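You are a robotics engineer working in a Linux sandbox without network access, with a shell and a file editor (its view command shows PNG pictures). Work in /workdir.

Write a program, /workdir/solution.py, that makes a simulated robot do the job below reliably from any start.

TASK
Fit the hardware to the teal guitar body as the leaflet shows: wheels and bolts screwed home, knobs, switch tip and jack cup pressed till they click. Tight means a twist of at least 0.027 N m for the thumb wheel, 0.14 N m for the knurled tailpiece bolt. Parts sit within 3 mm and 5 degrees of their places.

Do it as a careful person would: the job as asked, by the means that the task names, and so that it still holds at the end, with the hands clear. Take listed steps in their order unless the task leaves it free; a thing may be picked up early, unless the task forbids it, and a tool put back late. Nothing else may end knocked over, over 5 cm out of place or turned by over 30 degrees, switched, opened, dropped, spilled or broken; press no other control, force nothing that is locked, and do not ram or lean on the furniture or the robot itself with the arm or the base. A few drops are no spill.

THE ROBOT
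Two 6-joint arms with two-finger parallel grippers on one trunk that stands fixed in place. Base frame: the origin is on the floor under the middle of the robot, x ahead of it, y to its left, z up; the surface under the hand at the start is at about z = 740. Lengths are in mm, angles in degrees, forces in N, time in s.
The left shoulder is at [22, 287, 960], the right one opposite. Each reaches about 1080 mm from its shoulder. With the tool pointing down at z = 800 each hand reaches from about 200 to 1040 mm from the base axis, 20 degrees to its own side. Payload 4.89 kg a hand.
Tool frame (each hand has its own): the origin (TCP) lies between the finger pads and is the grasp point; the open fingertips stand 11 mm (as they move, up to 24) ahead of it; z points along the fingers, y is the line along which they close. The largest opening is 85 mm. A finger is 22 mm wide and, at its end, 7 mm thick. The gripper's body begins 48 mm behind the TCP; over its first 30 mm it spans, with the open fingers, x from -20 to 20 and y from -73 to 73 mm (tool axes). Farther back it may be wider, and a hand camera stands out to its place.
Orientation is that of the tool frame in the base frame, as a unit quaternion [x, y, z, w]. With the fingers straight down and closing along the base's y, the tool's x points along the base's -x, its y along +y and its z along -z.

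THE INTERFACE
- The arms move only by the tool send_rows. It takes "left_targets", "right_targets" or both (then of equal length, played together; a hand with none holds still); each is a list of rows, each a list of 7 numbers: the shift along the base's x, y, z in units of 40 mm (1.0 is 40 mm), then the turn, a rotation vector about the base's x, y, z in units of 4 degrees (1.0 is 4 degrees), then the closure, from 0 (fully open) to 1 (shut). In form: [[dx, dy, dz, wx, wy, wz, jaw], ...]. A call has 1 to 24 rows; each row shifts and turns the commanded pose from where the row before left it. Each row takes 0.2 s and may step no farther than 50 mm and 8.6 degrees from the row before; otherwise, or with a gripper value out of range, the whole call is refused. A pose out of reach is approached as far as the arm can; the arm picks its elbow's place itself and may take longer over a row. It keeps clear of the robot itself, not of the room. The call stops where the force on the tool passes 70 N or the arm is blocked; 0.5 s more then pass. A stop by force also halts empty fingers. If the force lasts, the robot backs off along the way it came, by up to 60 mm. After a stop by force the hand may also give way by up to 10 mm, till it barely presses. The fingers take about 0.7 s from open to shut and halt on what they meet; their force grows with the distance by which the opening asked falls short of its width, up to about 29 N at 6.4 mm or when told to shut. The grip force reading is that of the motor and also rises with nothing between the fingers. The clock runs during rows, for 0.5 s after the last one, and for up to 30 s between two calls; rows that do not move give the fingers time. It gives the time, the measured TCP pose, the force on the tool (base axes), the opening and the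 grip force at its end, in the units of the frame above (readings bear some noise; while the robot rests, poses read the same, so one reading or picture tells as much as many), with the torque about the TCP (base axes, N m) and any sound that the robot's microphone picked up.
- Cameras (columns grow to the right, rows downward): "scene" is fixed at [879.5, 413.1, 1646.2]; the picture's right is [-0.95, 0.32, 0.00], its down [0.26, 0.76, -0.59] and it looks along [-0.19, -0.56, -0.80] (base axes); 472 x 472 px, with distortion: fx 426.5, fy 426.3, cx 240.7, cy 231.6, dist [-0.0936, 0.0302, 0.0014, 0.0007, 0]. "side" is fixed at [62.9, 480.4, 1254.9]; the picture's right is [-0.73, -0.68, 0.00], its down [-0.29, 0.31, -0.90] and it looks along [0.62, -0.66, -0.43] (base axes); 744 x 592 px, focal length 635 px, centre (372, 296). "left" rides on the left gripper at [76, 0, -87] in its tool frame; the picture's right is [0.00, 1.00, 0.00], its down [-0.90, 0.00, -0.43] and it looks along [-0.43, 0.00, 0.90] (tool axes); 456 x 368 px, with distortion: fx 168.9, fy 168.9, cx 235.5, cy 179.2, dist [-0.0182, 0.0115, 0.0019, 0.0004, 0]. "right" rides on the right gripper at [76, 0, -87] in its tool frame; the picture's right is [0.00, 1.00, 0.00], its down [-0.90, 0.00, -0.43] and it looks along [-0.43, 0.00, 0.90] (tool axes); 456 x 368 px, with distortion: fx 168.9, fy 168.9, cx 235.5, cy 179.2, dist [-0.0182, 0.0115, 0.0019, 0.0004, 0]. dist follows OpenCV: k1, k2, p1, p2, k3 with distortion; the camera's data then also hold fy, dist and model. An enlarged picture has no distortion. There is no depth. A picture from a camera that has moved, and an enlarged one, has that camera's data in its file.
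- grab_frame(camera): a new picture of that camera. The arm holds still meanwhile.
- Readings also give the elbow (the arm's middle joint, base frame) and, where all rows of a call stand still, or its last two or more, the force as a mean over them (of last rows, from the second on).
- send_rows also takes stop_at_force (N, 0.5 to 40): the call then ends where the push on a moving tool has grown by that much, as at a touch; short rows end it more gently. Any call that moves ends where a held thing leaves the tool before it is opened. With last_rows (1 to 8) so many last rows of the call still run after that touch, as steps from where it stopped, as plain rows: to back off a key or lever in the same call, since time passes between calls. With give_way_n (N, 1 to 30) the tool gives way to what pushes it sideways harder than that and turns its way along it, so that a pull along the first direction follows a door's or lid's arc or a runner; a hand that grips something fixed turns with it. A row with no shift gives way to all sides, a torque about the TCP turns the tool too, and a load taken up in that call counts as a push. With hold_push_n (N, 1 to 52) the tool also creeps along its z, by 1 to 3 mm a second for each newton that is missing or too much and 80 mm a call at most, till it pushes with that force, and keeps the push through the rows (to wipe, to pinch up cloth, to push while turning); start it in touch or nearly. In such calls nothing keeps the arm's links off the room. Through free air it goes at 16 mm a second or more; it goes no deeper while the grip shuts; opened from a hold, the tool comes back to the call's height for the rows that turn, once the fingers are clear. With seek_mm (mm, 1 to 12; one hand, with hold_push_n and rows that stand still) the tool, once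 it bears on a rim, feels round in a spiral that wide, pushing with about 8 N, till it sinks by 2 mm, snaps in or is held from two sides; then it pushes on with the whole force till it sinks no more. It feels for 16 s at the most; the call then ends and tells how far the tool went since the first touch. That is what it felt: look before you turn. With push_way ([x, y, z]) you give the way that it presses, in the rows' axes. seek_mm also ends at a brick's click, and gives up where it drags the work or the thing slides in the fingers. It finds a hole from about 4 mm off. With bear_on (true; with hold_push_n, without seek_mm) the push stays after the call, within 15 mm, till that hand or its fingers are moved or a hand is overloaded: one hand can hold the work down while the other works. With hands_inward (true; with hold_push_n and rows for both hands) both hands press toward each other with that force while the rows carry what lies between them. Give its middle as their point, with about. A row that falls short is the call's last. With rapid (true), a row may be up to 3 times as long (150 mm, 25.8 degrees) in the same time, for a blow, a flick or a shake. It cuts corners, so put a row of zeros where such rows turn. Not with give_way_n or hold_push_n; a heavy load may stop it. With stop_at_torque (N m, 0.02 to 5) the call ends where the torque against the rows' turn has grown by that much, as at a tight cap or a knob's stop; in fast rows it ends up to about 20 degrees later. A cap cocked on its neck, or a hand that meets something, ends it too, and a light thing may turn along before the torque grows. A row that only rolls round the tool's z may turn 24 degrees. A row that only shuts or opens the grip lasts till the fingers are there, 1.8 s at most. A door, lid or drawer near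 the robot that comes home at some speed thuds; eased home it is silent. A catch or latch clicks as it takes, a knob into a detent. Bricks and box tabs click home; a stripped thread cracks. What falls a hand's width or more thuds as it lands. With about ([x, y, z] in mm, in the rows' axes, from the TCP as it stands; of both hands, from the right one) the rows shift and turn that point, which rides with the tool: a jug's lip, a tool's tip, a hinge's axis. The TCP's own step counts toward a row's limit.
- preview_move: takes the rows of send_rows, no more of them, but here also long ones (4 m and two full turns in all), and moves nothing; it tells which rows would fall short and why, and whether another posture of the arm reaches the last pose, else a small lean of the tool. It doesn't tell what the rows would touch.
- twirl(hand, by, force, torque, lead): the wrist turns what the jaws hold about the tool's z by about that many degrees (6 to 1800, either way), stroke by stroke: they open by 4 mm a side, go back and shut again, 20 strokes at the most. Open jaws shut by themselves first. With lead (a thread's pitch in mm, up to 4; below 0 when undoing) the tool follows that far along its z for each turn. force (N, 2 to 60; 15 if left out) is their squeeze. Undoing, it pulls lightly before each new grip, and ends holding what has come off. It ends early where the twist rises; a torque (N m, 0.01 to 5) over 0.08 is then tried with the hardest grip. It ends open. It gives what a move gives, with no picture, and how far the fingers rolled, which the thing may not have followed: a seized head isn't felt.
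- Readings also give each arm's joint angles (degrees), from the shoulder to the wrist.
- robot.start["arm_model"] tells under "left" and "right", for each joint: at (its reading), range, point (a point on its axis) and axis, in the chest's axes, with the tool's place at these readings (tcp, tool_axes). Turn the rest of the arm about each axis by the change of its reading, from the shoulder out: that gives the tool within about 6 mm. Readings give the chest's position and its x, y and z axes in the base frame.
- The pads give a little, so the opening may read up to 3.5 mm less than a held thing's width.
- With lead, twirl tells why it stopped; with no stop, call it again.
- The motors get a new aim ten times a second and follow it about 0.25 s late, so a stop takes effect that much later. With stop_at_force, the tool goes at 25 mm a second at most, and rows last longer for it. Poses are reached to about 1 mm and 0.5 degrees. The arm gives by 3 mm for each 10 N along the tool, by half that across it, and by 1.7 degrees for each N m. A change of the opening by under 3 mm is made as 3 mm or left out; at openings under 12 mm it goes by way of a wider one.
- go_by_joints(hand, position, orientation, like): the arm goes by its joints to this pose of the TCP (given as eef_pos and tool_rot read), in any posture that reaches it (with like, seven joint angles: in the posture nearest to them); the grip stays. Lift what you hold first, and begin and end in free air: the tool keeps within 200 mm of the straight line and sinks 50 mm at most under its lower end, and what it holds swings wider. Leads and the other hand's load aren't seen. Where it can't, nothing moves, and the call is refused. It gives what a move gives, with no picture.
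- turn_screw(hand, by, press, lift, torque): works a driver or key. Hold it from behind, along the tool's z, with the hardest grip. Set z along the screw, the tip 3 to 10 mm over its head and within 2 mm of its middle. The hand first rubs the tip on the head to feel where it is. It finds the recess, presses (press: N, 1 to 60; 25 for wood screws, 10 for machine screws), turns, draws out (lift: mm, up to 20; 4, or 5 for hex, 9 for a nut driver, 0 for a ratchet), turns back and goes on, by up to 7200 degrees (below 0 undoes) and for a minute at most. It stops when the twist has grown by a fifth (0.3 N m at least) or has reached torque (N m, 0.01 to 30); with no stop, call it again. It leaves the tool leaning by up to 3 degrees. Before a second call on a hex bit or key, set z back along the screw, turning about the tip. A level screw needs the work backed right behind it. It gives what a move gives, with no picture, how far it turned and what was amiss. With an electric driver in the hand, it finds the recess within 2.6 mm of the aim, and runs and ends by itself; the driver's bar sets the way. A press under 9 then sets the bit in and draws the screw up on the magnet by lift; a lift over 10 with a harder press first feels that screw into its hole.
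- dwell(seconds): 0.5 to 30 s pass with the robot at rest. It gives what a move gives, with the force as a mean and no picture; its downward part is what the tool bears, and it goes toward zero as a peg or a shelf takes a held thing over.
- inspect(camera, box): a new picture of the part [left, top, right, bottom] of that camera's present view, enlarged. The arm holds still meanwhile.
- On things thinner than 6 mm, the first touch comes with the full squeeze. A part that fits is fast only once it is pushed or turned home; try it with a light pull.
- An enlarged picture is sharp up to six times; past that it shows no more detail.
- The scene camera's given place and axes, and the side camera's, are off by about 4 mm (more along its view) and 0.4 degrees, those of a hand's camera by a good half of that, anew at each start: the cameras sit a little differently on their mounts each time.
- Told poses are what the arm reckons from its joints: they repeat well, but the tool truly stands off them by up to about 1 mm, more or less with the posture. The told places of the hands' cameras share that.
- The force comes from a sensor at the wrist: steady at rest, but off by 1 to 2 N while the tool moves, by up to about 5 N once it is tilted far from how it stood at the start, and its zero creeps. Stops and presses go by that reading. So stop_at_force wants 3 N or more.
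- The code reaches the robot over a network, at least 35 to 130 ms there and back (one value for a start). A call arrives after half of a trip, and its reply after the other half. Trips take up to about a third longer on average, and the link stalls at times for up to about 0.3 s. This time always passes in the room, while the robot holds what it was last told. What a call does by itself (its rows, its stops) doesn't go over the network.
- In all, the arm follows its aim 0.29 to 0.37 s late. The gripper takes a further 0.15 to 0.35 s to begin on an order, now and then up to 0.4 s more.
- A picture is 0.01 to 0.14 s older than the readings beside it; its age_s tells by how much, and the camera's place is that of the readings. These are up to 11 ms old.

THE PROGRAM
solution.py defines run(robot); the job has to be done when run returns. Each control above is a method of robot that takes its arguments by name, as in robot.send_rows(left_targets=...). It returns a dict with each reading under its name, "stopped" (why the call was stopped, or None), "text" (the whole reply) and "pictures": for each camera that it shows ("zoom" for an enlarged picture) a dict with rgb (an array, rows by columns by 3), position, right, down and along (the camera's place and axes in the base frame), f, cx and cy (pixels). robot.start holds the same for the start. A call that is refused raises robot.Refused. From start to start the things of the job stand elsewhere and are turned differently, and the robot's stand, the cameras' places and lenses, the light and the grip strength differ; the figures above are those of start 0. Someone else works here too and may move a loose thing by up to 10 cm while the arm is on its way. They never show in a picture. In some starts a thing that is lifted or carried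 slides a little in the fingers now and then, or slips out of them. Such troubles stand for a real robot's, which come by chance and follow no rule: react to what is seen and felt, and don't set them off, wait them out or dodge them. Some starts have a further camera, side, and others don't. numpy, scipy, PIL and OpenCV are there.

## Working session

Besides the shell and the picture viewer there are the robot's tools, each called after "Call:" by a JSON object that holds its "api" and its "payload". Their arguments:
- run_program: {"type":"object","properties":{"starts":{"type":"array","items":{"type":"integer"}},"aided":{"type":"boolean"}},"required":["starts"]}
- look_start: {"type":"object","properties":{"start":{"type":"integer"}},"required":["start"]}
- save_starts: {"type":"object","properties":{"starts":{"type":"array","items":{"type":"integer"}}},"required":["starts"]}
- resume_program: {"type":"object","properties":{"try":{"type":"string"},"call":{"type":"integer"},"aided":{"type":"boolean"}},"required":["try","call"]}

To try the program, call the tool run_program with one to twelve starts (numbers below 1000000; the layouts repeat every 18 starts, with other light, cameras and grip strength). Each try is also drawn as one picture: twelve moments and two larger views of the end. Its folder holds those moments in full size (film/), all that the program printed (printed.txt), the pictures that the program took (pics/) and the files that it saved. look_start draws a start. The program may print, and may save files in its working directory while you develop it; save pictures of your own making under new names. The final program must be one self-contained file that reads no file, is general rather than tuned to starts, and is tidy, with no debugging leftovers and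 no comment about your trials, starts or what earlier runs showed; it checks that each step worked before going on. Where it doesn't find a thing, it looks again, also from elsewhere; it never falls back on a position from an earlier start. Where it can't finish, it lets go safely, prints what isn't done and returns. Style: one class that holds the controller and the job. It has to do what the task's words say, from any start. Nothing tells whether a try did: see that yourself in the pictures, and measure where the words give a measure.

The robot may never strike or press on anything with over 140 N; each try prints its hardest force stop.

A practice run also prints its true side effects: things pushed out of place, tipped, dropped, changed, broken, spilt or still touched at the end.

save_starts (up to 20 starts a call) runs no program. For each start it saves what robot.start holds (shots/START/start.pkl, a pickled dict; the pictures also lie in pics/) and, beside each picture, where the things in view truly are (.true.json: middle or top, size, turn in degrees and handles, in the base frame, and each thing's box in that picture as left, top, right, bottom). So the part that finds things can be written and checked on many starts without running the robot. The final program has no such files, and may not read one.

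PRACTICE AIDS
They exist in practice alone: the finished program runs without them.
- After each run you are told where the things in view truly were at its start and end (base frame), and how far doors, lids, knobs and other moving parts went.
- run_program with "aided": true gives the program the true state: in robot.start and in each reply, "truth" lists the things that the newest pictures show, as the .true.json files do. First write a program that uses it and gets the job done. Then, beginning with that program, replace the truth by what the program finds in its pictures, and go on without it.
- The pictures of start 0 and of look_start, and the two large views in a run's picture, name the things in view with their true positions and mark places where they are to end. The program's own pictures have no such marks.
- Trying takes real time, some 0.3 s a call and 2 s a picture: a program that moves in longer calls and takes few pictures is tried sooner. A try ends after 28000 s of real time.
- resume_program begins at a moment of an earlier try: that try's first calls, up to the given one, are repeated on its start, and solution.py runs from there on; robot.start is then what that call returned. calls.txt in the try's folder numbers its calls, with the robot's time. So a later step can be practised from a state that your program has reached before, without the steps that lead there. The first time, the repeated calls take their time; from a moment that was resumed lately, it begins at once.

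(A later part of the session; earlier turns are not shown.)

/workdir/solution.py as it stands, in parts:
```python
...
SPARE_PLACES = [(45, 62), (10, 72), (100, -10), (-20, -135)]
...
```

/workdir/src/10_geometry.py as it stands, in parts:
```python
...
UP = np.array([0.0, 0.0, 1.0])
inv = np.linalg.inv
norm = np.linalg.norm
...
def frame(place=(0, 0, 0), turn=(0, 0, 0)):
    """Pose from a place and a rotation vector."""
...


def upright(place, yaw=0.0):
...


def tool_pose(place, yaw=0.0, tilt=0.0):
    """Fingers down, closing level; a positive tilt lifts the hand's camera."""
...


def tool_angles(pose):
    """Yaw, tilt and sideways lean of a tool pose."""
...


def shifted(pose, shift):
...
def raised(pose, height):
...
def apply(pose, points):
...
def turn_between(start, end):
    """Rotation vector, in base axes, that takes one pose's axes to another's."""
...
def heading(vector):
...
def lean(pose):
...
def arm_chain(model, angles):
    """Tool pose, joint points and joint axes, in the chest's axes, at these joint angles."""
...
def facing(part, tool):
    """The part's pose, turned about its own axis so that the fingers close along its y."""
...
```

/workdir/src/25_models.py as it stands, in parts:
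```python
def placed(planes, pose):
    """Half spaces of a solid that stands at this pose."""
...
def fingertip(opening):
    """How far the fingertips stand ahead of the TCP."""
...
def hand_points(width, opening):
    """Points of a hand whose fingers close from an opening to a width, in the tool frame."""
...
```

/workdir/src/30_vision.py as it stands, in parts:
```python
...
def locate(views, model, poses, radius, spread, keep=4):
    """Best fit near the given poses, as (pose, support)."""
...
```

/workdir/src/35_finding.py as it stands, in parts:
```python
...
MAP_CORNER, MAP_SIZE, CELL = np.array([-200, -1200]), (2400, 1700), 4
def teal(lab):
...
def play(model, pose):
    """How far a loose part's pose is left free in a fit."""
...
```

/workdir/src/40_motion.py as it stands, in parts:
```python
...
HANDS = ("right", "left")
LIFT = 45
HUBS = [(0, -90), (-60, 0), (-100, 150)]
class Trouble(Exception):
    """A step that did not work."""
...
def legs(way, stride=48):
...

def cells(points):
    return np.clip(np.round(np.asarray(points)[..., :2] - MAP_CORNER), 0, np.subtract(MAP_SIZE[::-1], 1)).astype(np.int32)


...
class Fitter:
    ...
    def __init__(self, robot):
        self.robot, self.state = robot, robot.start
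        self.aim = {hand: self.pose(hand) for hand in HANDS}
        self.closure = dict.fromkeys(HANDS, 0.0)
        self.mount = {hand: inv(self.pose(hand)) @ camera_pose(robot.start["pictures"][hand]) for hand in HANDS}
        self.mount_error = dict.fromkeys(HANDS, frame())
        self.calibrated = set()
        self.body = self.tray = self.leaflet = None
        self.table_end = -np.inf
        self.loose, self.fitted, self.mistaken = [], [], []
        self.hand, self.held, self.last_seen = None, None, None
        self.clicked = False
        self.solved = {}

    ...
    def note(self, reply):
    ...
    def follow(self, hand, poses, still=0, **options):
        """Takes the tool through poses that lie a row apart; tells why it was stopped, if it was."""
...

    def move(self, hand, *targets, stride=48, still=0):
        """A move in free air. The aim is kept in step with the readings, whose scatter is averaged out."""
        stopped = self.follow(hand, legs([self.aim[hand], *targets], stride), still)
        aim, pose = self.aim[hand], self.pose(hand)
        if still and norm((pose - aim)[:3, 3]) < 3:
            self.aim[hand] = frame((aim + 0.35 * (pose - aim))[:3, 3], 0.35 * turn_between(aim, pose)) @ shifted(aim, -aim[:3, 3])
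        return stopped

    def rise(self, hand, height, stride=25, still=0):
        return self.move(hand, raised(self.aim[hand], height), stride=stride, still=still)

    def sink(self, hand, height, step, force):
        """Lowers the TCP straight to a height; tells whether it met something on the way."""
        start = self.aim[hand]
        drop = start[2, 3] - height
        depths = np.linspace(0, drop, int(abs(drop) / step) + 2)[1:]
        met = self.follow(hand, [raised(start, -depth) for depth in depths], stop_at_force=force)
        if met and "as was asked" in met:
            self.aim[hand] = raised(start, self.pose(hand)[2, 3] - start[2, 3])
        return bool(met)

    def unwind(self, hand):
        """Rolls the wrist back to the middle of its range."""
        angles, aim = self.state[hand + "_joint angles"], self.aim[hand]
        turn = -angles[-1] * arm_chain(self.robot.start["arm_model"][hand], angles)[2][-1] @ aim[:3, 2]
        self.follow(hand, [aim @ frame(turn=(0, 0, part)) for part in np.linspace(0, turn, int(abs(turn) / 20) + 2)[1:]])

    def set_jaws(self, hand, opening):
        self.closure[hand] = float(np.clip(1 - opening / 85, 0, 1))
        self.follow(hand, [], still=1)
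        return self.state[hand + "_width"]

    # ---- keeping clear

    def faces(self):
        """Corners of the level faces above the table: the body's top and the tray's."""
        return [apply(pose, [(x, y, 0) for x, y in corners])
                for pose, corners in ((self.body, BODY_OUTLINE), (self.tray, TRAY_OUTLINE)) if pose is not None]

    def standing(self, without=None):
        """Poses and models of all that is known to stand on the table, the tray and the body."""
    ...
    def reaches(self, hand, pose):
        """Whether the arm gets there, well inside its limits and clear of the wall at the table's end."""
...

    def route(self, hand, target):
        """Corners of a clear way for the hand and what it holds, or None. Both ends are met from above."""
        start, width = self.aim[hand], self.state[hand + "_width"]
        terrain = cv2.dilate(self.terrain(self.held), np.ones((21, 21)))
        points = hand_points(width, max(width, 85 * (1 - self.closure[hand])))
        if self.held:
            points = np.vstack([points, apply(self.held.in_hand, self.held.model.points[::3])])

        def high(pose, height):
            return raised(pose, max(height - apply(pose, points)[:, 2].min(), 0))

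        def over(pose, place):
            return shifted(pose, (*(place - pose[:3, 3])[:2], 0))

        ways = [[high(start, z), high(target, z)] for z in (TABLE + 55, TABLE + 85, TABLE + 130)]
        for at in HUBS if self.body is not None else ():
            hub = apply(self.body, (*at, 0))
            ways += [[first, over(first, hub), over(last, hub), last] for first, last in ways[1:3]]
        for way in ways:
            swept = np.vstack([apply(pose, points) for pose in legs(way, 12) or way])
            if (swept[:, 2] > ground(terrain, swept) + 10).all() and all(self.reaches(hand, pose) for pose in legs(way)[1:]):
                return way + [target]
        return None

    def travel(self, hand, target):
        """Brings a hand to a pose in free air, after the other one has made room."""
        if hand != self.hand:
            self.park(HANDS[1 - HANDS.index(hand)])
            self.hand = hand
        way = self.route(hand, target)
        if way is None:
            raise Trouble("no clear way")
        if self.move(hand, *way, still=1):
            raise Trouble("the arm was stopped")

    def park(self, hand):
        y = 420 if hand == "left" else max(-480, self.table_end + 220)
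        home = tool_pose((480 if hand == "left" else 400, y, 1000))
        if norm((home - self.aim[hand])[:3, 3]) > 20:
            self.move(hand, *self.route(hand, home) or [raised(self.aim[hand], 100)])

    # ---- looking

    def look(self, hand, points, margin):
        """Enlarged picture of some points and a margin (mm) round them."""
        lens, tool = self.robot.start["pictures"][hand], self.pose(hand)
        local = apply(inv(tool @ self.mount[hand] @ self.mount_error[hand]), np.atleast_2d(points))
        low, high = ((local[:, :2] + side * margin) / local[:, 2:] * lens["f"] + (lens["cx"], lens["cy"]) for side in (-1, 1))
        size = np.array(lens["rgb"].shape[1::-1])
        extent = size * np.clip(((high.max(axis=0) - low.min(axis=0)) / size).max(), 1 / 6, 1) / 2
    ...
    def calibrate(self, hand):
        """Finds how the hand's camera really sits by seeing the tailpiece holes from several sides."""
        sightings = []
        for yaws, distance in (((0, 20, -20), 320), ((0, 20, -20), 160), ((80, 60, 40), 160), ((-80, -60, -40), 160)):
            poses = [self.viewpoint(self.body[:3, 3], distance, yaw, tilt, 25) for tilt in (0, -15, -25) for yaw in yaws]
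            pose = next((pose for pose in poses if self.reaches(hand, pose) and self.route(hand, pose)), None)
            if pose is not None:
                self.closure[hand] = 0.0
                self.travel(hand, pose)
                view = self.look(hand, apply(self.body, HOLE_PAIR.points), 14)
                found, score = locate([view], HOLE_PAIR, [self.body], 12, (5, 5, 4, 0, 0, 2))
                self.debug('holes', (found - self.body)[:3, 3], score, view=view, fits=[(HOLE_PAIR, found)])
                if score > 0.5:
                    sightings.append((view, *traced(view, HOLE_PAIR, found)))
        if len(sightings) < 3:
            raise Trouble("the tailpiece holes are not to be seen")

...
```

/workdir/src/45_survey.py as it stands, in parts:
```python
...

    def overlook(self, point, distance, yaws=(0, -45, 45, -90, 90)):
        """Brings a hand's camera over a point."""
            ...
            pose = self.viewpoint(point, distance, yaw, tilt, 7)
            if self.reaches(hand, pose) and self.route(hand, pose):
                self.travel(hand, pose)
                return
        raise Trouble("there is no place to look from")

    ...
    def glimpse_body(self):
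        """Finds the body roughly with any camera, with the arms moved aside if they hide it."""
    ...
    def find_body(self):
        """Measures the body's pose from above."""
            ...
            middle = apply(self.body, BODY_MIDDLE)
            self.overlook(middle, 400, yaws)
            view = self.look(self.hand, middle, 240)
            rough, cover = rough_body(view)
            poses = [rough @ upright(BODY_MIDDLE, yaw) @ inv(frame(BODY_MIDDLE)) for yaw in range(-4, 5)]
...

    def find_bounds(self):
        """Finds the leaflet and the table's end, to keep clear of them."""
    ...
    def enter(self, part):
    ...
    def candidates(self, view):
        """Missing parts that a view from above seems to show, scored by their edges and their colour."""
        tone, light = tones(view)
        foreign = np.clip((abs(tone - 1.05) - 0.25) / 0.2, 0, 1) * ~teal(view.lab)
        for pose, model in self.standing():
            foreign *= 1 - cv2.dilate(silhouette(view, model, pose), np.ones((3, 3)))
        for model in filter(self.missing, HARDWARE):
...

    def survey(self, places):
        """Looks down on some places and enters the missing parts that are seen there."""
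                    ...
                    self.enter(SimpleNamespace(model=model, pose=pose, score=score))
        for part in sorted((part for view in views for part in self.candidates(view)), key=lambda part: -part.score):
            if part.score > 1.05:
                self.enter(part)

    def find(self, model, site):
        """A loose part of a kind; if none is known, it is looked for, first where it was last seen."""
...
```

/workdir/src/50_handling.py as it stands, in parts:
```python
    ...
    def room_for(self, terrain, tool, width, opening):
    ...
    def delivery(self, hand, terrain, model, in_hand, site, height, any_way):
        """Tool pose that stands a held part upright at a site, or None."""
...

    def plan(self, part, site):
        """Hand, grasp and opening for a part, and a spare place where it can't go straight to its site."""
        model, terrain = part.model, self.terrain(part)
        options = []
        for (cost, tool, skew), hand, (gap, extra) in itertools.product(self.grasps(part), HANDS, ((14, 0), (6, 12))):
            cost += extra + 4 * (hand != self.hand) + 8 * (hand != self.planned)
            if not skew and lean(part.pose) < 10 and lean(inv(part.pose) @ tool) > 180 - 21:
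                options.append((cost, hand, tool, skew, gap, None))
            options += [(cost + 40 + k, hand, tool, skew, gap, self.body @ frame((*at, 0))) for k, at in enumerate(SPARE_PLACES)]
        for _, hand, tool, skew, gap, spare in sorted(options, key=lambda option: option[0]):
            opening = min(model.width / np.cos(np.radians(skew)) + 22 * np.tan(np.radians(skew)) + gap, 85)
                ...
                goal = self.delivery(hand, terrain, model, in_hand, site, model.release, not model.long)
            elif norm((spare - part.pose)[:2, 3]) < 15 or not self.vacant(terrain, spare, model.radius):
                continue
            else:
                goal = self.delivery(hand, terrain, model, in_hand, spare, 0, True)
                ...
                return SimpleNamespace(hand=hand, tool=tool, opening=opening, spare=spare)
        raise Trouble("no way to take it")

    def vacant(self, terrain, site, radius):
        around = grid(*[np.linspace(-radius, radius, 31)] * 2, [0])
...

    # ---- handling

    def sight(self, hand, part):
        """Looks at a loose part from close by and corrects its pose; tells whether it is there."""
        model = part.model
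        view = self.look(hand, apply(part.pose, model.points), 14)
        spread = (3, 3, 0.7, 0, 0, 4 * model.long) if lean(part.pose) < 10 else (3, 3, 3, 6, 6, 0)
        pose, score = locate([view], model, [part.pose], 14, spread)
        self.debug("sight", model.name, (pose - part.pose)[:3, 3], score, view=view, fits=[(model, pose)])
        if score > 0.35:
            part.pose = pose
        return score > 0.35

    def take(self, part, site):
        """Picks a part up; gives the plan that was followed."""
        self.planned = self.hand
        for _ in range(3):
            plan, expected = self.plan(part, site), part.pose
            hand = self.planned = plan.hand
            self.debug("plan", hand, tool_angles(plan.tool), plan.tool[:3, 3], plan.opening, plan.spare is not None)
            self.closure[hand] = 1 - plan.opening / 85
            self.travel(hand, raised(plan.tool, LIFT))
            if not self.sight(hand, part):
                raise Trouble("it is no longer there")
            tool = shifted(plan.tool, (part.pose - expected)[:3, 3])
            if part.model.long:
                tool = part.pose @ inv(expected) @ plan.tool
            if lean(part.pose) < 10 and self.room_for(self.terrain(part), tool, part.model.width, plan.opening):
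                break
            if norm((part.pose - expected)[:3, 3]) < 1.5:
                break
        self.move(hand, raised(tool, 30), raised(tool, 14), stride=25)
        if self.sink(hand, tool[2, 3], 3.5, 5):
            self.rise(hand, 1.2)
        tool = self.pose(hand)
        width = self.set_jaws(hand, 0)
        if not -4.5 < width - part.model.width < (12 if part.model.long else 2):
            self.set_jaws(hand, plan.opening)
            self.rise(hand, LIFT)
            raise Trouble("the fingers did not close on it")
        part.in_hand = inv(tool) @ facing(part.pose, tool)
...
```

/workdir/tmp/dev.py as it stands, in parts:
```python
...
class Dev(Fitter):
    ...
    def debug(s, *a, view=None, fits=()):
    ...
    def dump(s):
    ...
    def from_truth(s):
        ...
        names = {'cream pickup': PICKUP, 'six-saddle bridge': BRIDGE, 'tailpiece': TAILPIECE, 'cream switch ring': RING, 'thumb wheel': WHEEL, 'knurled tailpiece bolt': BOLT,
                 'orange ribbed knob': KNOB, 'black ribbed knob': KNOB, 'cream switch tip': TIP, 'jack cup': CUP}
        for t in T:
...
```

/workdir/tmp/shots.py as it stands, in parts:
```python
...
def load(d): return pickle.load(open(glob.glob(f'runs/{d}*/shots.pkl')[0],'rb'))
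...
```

View /workdir/tmp/a.png

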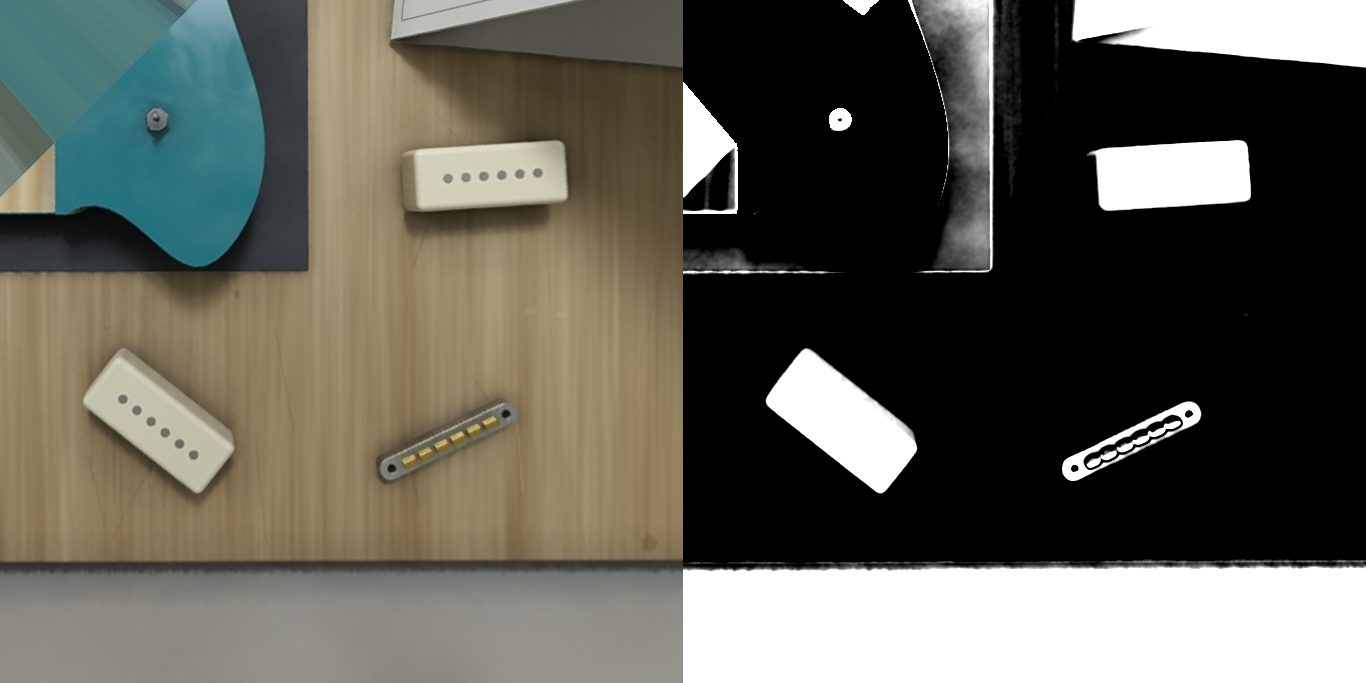

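```bash
cd /workdir && python - <<'E'
s=open('src/45_survey.py').read()
s=s.replace('''        foreign = np.clip((abs(tone - 1.05) - 0.25) / 0.2, 0, 1) * ~teal(view.lab)
''','''        foreign = np.clip((abs(tone - 1.05) - 0.25) / 0.2, 0, 1) * ~teal(view.lab)
        foreign = cv2.morphologyEx(foreign, cv2.MORPH_CLOSE, np.ones((4, 4)))
''').replace("np.ones((4, 4))","np.ones((5, 5))")
s=s.replace('''        for part in sorted((part for view in views for part in self.candidates(view)), key=lambda part: -part.score):
            if part.score > 1.05:
                self.enter(part)
''','''        for least in (1.35, 1.05):
            for part in sorted((part for view in views for part in self.candidates(view)), key=lambda part: -part.score):
                if part.score > least:
                    self.enter(part)
''')
open('src/45_survey.py','w').write(s)

s=open('src/50_handling.py').read()
a=s.index("    # ---- handling")
s=s[:a]
s=s.replace("def plan(self, part, site):","def plan(self, part, site, near):")
s=s.replace("cost += extra + 4 * (hand != self.hand) + 8 * (hand != self.planned)","cost += extra + (12 if near else 4) * (hand != self.hand)")
s+='''    # ---- handling

    def sight(self, part):
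        """Looks at a loose part from close by and corrects its pose; tells whether it is there."""
        model, middle = part.model, frame((0, 0, part.model.height / 2))
        view = self.look(self.hand, apply(part.pose, model.points), 14)
        turns = (0, 180) if 45 < lean(part.pose) < 135 else (0,)
        poses = [shifted(upright((0, 0, 0), turn) @ shifted(part.pose, -(part.pose @ middle)[:3, 3]), (part.pose @ middle)[:3, 3])
                 for turn in turns]
        fits = [locate([view], model, [pose], 14, play(model, pose)) for pose in poses]
        pose, score = max(fits, key=lambda fit: fit[1])
        self.debug("sight", model.name, (pose - part.pose)[:3, 3], lean(pose), [round(f[1], 2) for f in fits], view=view, fits=[(model, pose)])
        if score > 0.4:
            part.pose = pose
        return score > 0.4

    def lose(self, part):
        self.loose = [other for other in self.loose if other is not part]
        self.last_seen, self.held = part.pose[:3, 3], None

    def take(self, part, site):
        """Picks a part up; gives the plan that was followed."""
        for attempt in range(3):
            plan, expected = self.plan(part, site, attempt > 0), part.pose
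            self.debug("plan", plan.hand, tool_angles(plan.tool), plan.tool[:3, 3], plan.opening, plan.spare is not None)
            self.travel(plan.hand, raised(plan.tool, LIFT), plan.opening)
            if not self.sight(part):
                self.lose(part)
                self.mistaken.append(part)
                raise Trouble("it is no longer there")
            if part.model.long:
                tool = part.pose @ inv(expected) @ plan.tool
            else:
                tool = shifted(plan.tool, ((part.pose - expected) @ (0, 0, part.model.hold, 1))[:3])
            settled = lean(part.pose) < 10 or norm(turn_between(expected, part.pose)) < 5
            if settled and self.room_for(self.terrain(part), raised(tool, 0.5), part.model.width, plan.opening):
                break
        self.move(self.hand, raised(tool, 30), raised(tool, 14), stride=25)
        if self.sink(tool[2, 3], 3.5, 5):
            if self.pose(self.hand)[2, 3] > tool[2, 3] + 3.5:
                raise Trouble("the fingers met something")
            self.rise(1.2)
        tool = self.pose(self.hand)
        if not -4.5 < self.set_jaws(0) - part.model.width < (12 if part.model.long else 2):
            self.set_jaws(plan.opening)
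            raise Trouble("the fingers did not close on it")
        part.in_hand = inv(tool) @ facing(part.pose, tool)
        part.in_hand[1, 3] = 0
        self.held = part
        self.rise(25, 10)
        return plan

    def check_hold(self):
        """Measures how the held part sits between the fingers."""
        part, tool = self.held, self.pose(self.hand)
        model, expected = part.model, tool @ part.in_hand
        if self.state[self.hand + "_width"] < model.width - 5:
            raise Trouble("it slipped out of the fingers")
        view = self.look(self.hand, apply(expected, model.points), 6)
        pose, score = locate([view], model, [expected], 7, (2, 1, 0.7, 1, 2, 2 * model.long))
        self.debug("hold", model.name, (inv(expected) @ pose)[:3, 3], turn_between(np.eye(4), inv(expected) @ pose), score, view=view, fits=[(model, pose)])
        part.in_hand = inv(tool) @ pose

    def sight_site(self, site, feature):
        """Pose of a site, from a close look at the feature that stands there."""
        view = self.look(self.hand, apply(site, feature.points), 8)
        view.screens += [placed(planes, self.pose(self.hand) @ self.held.in_hand) for planes in self.held.model.hulls]
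        pose, score = locate([view], feature, [site], 10, (3, 3, 0.5, 0, 0, 1 * self.held.model.long))
        self.debug("site", (pose - site)[:3, 3], turn_between(site, pose)[2], score, view=view, fits=[(feature, pose)])
        if score < 0.35:
            raise Trouble("its site is not to be seen")
        if norm((pose - site)[:2, 3]) > 3:
            self.body = shifted(self.body, (*(pose - site)[:2, 3], 0))
        return pose

    def aligned(self, goal, site, height, any_way):
        """The tool pose next to goal that has the held part upright on the site's axis."""
        part = goal @ self.held.in_hand
        turn = heading((inv(site) @ part)[:3, 0])
        return site @ upright(UP * height, turn if any_way else 180 * round(turn / 180)) @ inv(self.held.in_hand)

    def bring(self, site, feature):
        """Carries the held part to just over its site; gives the site as it was seen."""
        part, hand = self.held, self.hand
        model = part.model
        goal = self.delivery(hand, self.terrain(part), model, part.in_hand, site, model.release, not model.long)
        if goal is None:
            raise Trouble("its site is out of reach")
        aside = goal[:3, 1] * (model.width / 2 + 32) if model.long else np.cross(goal[:3, 1], UP) * 12
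        hover = raised(goal, max(model.entry + 18, 40) - model.release)
        self.travel(hand, next((pose for pose in (shifted(hover, aside), shifted(hover, -aside)) if self.reaches(hand, pose)), hover))
        self.check_hold()
        site = self.sight_site(site, feature)
        entry = self.aligned(goal, site, model.entry, not model.long)
        self.move(hand, raised(entry, max(14, 34 - model.entry)), raised(entry, 3), stride=20)
        return site

    def foot(self):
        """Height of the held part's foot over the body."""
        return (self.pose(self.hand) @ self.held.in_hand)[2, 3] - self.body[2, 3]

    def let_go(self):
        self.held.pose = self.pose(self.hand) @ self.held.in_hand
        part, self.held = self.held, None
        self.set_jaws(part.model.width + 6)

    def set_down(self, spares):
        """Stands the held part on a spare place, to be taken anew."""
        part, hand, terrain = self.held, self.hand, self.terrain(self.held)
        goals = ((spare, self.delivery(hand, terrain, part.model, part.in_hand, spare, 0, True))
                 for spare in spares if self.vacant(terrain, spare, part.model.radius))
        spare, goal = next((pair for pair in goals if pair[1] is not None), (None, None))
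        if goal is None:
            raise Trouble("there is no place to set it down")
        self.travel(hand, raised(goal, 40))
        self.check_hold()
        goal = self.aligned(goal, spare, 0, True)
        self.move(hand, raised(goal, 4), stride=20)
        self.sink(goal[2, 3] - 1.5, 1.2, 3)
        self.let_go()
        part.pose = upright((*part.pose[:2, 3], spare[2, 3]), heading(part.pose[:3, 0]))

    def fetch(self, part, site):
        """Takes a part, if need be by way of a spare place, so that it can go straight to its site."""
        for _ in range(3):
            plan = self.take(part, site)
            if plan.spare is None:
                return
            self.set_down([plan.spare] + self.spares())
        raise Trouble("there is no good hold on it")
'''
s=s.replace('''            options += [(cost + 40 + k, hand, tool, skew, gap, self.body @ frame((*at, 0))) for k, at in enumerate(SPARE_PLACES)]
''','''            options += [(cost + 40 + k, hand, tool, skew, gap, spare) for k, spare in enumerate(spares)]
''').replace("        options = []\n        for (cost, tool, skew)","        spares = [spare for spare in self.spares() if self.vacant(terrain, spare, model.radius) and norm((spare - part.pose)[:2, 3]) > 15]\n        options = []\n        for (cost, tool, skew)")
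s=s.replace('''            elif norm((spare - part.pose)[:2, 3]) < 15 or not self.vacant(terrain, spare, model.radius):
                continue
''','')
s=s.replace("    def vacant(self","    def spares(self):\n        return [self.body @ frame((*at, 0)) for at in SPARE_PLACES]\n\n    def vacant(self")
s=s.replace('Trouble("no way to take it")','Trouble("there is no way to take it")')
open('src/50_handling.py','w').write(s)

s=open('src/40_motion.py').read()
a=s.index("    def move(self"); b=s.index("    # ---- keeping clear")
s=s[:a]+'''    def move(self, hand, *targets, stride=48, still=0):
        """A move in free air. The aim is kept in step with the readings, whose scatter is averaged out."""
        if stopped := self.follow(hand, legs([self.aim[hand], *targets], stride), still):
            raise Trouble(f"the arm was stopped ({stopped})")
        aim, pose = self.aim[hand], self.pose(hand)
        if still and norm((pose - aim)[:3, 3]) < 3:
            self.aim[hand] = frame((aim + 0.35 * (pose - aim))[:3, 3], 0.35 * turn_between(aim, pose)) @ shifted(aim, -aim[:3, 3])

    def rise(self, height, stride=25, still=0):
        self.move(self.hand, raised(self.aim[self.hand], height), stride=stride, still=still)

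    def sink(self, height, step, force):
        """Lowers the TCP straight to a height; tells whether it met something on the way."""
        hand, start = self.hand, self.aim[self.hand]
        drop = start[2, 3] - height
        depths = np.linspace(0, drop, int(abs(drop) / step) + 2)[1:]
        met = self.follow(hand, [raised(start, -depth) for depth in depths], stop_at_force=force)
        if met and "as was asked" in met:
            self.aim[hand] = raised(start, self.pose(hand)[2, 3] - start[2, 3])
        return bool(met)

    def unwind(self):
        """Rolls the wrist back to the middle of its range."""
        angles, aim = self.state[self.hand + "_joint angles"], self.aim[self.hand]
        turn = -angles[-1] * arm_chain(self.robot.start["arm_model"][self.hand], angles)[2][-1] @ aim[:3, 2]
        self.follow(self.hand, [aim @ frame(turn=(0, 0, part)) for part in np.linspace(0, turn, int(abs(turn) / 20) + 2)[1:]])

    def set_jaws(self, opening):
        self.closure[self.hand] = closure_for(opening)
        self.follow(self.hand, [], still=1)
        return self.state[self.hand + "_width"]

'''+s[b:]
a=s.index("    def travel(self"); b=s.index("    # ---- looking")
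s=s[:a]+'''    def travel(self, hand, target, opening=None):
        """Brings a hand to a pose in free air, after the other one has made room; sets the jaws on the way."""
        if hand != self.hand:
            self.park(HANDS[1 - HANDS.index(hand)])
            self.hand = hand
        way = self.route(hand, target, opening)
        if way is None:
            raise Trouble("there is no clear way")
        if opening is not None and abs(opening - self.state[hand + "_width"]) > 1.5:
            if not np.allclose(way[0], self.aim[hand]):
                self.move(hand, way[0])
            self.closure[hand] = closure_for(opening)
        self.move(hand, *way, still=1)

    def park(self, hand):
        y = 420 if hand == "left" else max(-480, self.table_end + 220)
        home = tool_pose((480 if hand == "left" else 400, y, 1000))
        if norm((home - self.aim[hand])[:3, 3]) > 20:
            self.move(hand, *self.route(hand, home) or [raised(self.aim[hand], 100)])

'''+s[b:]
s=s.replace("def route(self, hand, target):","def route(self, hand, target, opening=None):")
s=s.replace("points = hand_points(width, max(width, 85 * (1 - self.closure[hand])))","points = hand_points(min(width, opening or width), max(width, opening or width))")
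s=s.replace("                self.closure[hand] = 0.0\n                self.travel(hand, pose)","                self.travel(hand, pose, 85)")
s=s.replace("def cells(points):","def closure_for(opening):\n    return float(np.clip(1 - opening / 85, 0, 1))\n\n\ndef cells(points):")
s=s.replace("self.table_end = -np.inf","self.table_end = MAP_CORNER[1]")
s=s.replace("y = 420 if hand == \"left\" else max(-480, self.table_end + 220)","y = 420 if hand == \"left\" else -350 if self.leaflet is None else max(-480, self.table_end + 220)")
open('src/40_motion.py','w').write(s)

s=open('src/45_survey.py').read()
s=s.replace("def overlook(self, point, distance, yaws=(0, -45, 45, -90, 90)):","def overlook(self, point, distance, yaws=(0, -45, 45, -90, 90), opening=85):").replace("                self.travel(hand, pose)\n","                self.travel(hand, pose, None if self.held else opening)\n")
s=s.replace("            self.overlook(middle, 400, yaws)\n            self.set_jaws(self.hand, 0)\n","            self.overlook(middle, 400, yaws)\n            self.set_jaws(0)\n").replace(", opening=85):","):").replace("None if self.held else opening","None if self.held else 85")
open('src/45_survey.py','w').write(s)
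E
cat > src/60_job.py <<'E'

    # ---- the steps

    def put_on(self, model, at, feature):
        """Brings a part to its site and lowers it till it bears there."""
        if not self.held:
            site = self.body @ frame((*at, 0))
            self.fetch(self.find(model, site), site)
        self.clicked = False
        for feel in (False, True, True):
            self.bring(self.body @ frame((*at, 0)), feature)
            depth = self.pose(self.hand)[2, 3] - self.foot() + model.release - 1.5
            self.sink(depth, 1.5, 4)
            self.debug("foot", model.name, self.foot())
            if feel and abs(self.foot() - model.entry) < 2.5 < self.foot() - model.release:
                self.follow(self.hand, [], still=3, hold_push_n=6, seek_mm=3, push_way=[0, 0, -1])
                self.aim[self.hand] = self.pose(self.hand)
                self.debug("felt", model.name, self.foot())
            if self.state[self.hand + "_width"] < model.width - 5:
                raise Trouble("it slipped out of the fingers")
            if self.foot() < model.release + 2.5:
                return
        self.set_down(self.spares())
        raise Trouble("it does not go onto its site")

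    def upright_over(self, point, width, opening):
        """A hand and its upright pose with the fingertips at a point."""
        terrain = self.terrain()
        yaws = sorted(range(-150, 151, 15), key=lambda yaw: abs(yaw - tool_angles(self.aim[self.hand])[0]))
        for hand, yaw in itertools.product(sorted(HANDS, key=lambda hand: hand != self.hand), yaws):
            tool = tool_pose(point + UP * fingertip(width), yaw)
            if self.room_for(terrain, tool, width, opening) and self.reaches(hand, tool) and self.reaches(hand, raised(tool, LIFT)):
                return hand, tool
        raise Trouble("its site is out of reach")

    def on_site(self, model, at):
        """Looks at a site from above; gives the pose of the part that is on it, or None."""
        site = self.body @ frame((*at, 0))
        hand, tool = self.upright_over(apply(site, UP * (model.release + model.height + 22)), model.width + 6, model.width + 6)
        self.travel(hand, tool, model.width + 6)
        view = self.look(hand, apply(raised(site, model.seat), model.points), 10)
        poses = [raised(site, height) for height in np.arange(model.seat, model.release + 1, 2.0)]
        pose, score = locate([view], model, poses, 3, (0.7, 0.7, 3, 0, 0, 1 * model.long))
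        offset = (inv(site) @ pose)[:3, 3]
        self.debug("on site", model.name, offset, turn_between(site, pose)[2], score, view=view, fits=[(model, pose)])
        top = model.release if model.pitch or model.clicks else model.seat
        there = score > 0.45 and norm(offset[:2]) < 3.5 and model.seat - 3 < offset[2] < top + 3
        return pose if there else None

    def screw(self, model):
        """Turns the part between the fingers till it is tight."""
        hand, rolled, self.held = self.hand, 0, None
        while rolled < 360 * (model.release - model.seat + 4) / model.pitch:
            self.note(self.robot.twirl(hand=hand, by=1800, force=15, torque=model.twist, lead=model.pitch))
            self.aim[hand], self.closure[hand] = self.pose(hand), closure_for(self.state[hand + "_width"])
            tight = "twist at the wrist rose" in self.state["text"]
            if tight or self.state["stopped"]:
                break
            rolled += max(self.state["fingers rolled"], 400)
        self.rise(25)
        self.unwind()
        return tight

    def regrip(self, model, pose):
        """Puts upright fingers round a part that is on its site."""
        hand, tool = self.upright_over(apply(pose, UP * model.floor), model.width, model.width + 8)
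        self.travel(hand, raised(tool, 20), model.width + 8)
        self.sink(tool[2, 3], 3, 4)

    def press(self, model, pose):
        """Presses a part with the shut fingers, ever harder till it clicks; tells whether it is home."""
        hand, tool = self.upright_over(apply(pose, UP * (model.height + 8)), 0, 0)
        self.set_jaws(0)
        self.travel(hand, tool, 0)
        home = self.body[2, 3] + model.seat + model.height + fingertip(0)
        for force in (18, 28, 38):
            self.sink(home - 0.3 * force - 3, 1.5, force)
            self.debug("press", force, self.pose(hand)[2, 3] - home, self.clicked)
            if self.clicked:
                break
        return self.clicked or self.pose(hand)[2, 3] < home + 1

    def fit(self, model, at, feature, again):
        """One step of the leaflet. When it is tried again, the part may be on its site already."""
        pose = self.on_site(model, at) if again and not self.held else None
        tight = False
        if pose is None:
            self.put_on(model, at, feature)
            part = self.held
            if model.pitch and lean(self.aim[self.hand]) > 177:
                tight = self.screw(model)
            else:
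                self.let_go()
            self.lose(part)
            self.last_seen = apply(self.body, (*at, 0))
            pose = self.on_site(model, at)
        if pose is not None and model.pitch and not tight:
            self.regrip(model, pose)
            tight = self.screw(model)
            pose = self.on_site(model, at)
        if pose is None:
            raise Trouble("it is not on its site")
        if model.pitch and not (tight and pose[2, 3] < self.body[2, 3] + model.seat + 2):
            raise Trouble("it is not screwed home")
        if model.clicks and not self.press(model, pose):
            raise Trouble("it does not click home")
        self.fitted.append(((*at, model.seat), model))
        self.last_seen, self.mistaken = None, []

    def recover(self):
        """Gets the hand clear after a step that failed, and finds the body anew."""
        if self.held and self.state[self.hand + "_width"] < self.held.model.width - 5:
            self.held.pose = self.pose(self.hand)
            self.lose(self.held)
        if self.pose(self.hand)[2, 3] < self.body[2, 3] + 120:
            self.rise(40)
        self.find_body()

    # ---- the job

    def get_ready(self):
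        if self.body is None:
            self.glimpse_body()
        self.find_body()
        self.find_bounds()
        for hand in HANDS[::-1]:
            if hand not in self.calibrated:
                self.calibrate(hand)
        self.survey([apply(self.body, (*at, 0)) for at in LOOKOUTS])
        if self.tray is None:
            self.loose = []
            self.survey([apply(self.body, (*at, 0)) for at in MORE_LOOKOUTS + LOOKOUTS])

    def work(self):
        self.get_ready()
        for step in STEPS:
            for attempt in range(ATTEMPTS):
                try:
                    self.debug("=== step", step[0].name, attempt)
                    if attempt:
                        self.recover()
                    self.fit(*step, again=attempt > 0)
                    break
                except Trouble as trouble:
                    self.debug("TROUBLE", str(trouble))
                    if attempt == ATTEMPTS - 1:
                        raise

    def run(self):
        try:
            self.work()
        except Trouble as trouble:
            left = STEPS[len(self.fitted):]
            print(f"Stopped at the {left[0][0].name}: {trouble}. Not done: {', '.join(step[0].name for step in left)}.")
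        for hand in sorted(HANDS, key=lambda hand: hand != self.hand):
            self.park(hand)
E
sed -i 's/^LIFT = 45/LIFT, ATTEMPTS = 45, 6/' src/40_motion.py
cat > tmp/main_dev.py <<'E'


def run(robot):
    s = Dev(robot)
    try:
        s.run()
    finally:
        s.dump()
E
grep -n "KNOB" tmp/dev.py | head -3; sed -i "s/'orange ribbed knob': KNOB, 'black ribbed knob': KNOB/'orange ribbed knob': ORANGE_KNOB, 'black ribbed knob': BLACK_KNOB/" tmp/dev.py; cat tmp/shots.py; python - <<'E'
import pickle
e=pickle.load(open('/workdir/shots/0/start.pkl','rb')); print(e.keys())
E
```

```text
50:                 'orange ribbed knob': KNOB, 'black ribbed knob': KNOB, 'cream switch tip': TIP, 'jack cup': CUP}
exec(open('/workdir/tmp/lib.py').read())
TOP_HOLE = shape([], [(dot(), 4.5, 13)], 0.5)
def load(d): return pickle.load(open(glob.glob(f'runs/{d}*/shots.pkl')[0],'rb'))
def view_of(e): return make_view(dict(rgb=e['rgb'],f=e['focal'],cx=e['centre'][0],cy=e['centre'][1]),e['pose'],e['screens'])
if __name__=='__main__':
    S=load(sys.argv[1]); n=int(sys.argv[2]); k=float(sys.argv[3]); ids=[]
    for a in sys.argv[4:] or ['0-999']:
        if a[0].isdigit(): b=a.split('-'); ids+=[i for i in range(int(b[0]),int(b[-1])+1) if i<len(S)]
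        else: ids+=[i for i,e in enumerate(S) if a in e['name']]
    ims=[]
    for i in ids:
        e=S[i]; v=view_of(e); im=cv2.resize(v.rgb,None,fx=k,fy=k,interpolation=cv2.INTER_CUBIC)
        for m,p in e['fits']: draw(v,globals()[m],p,im,k)
        cv2.putText(im,f"{i} {e['name']}",(3,14),0,.5,(255,255,0),1); ims.append(im)
    sheet(ims,'tmp/a.png',n)
dict_keys(['stopped', 'text', 'time', 'left_eef_pos', 'left_tool_rot', 'left_force', 'left_torque', 'left_width', 'left_grasp_force', 'left_joint angles', 'left_elbow', 'right_eef_pos', 'right_tool_rot', 'right_force', 'right_torque', 'right_width', 'right_grasp_force', 'right_joint angles', 'right_elbow', 'chest position', 'chest axes', 'pictures', 'arm_model'])
```

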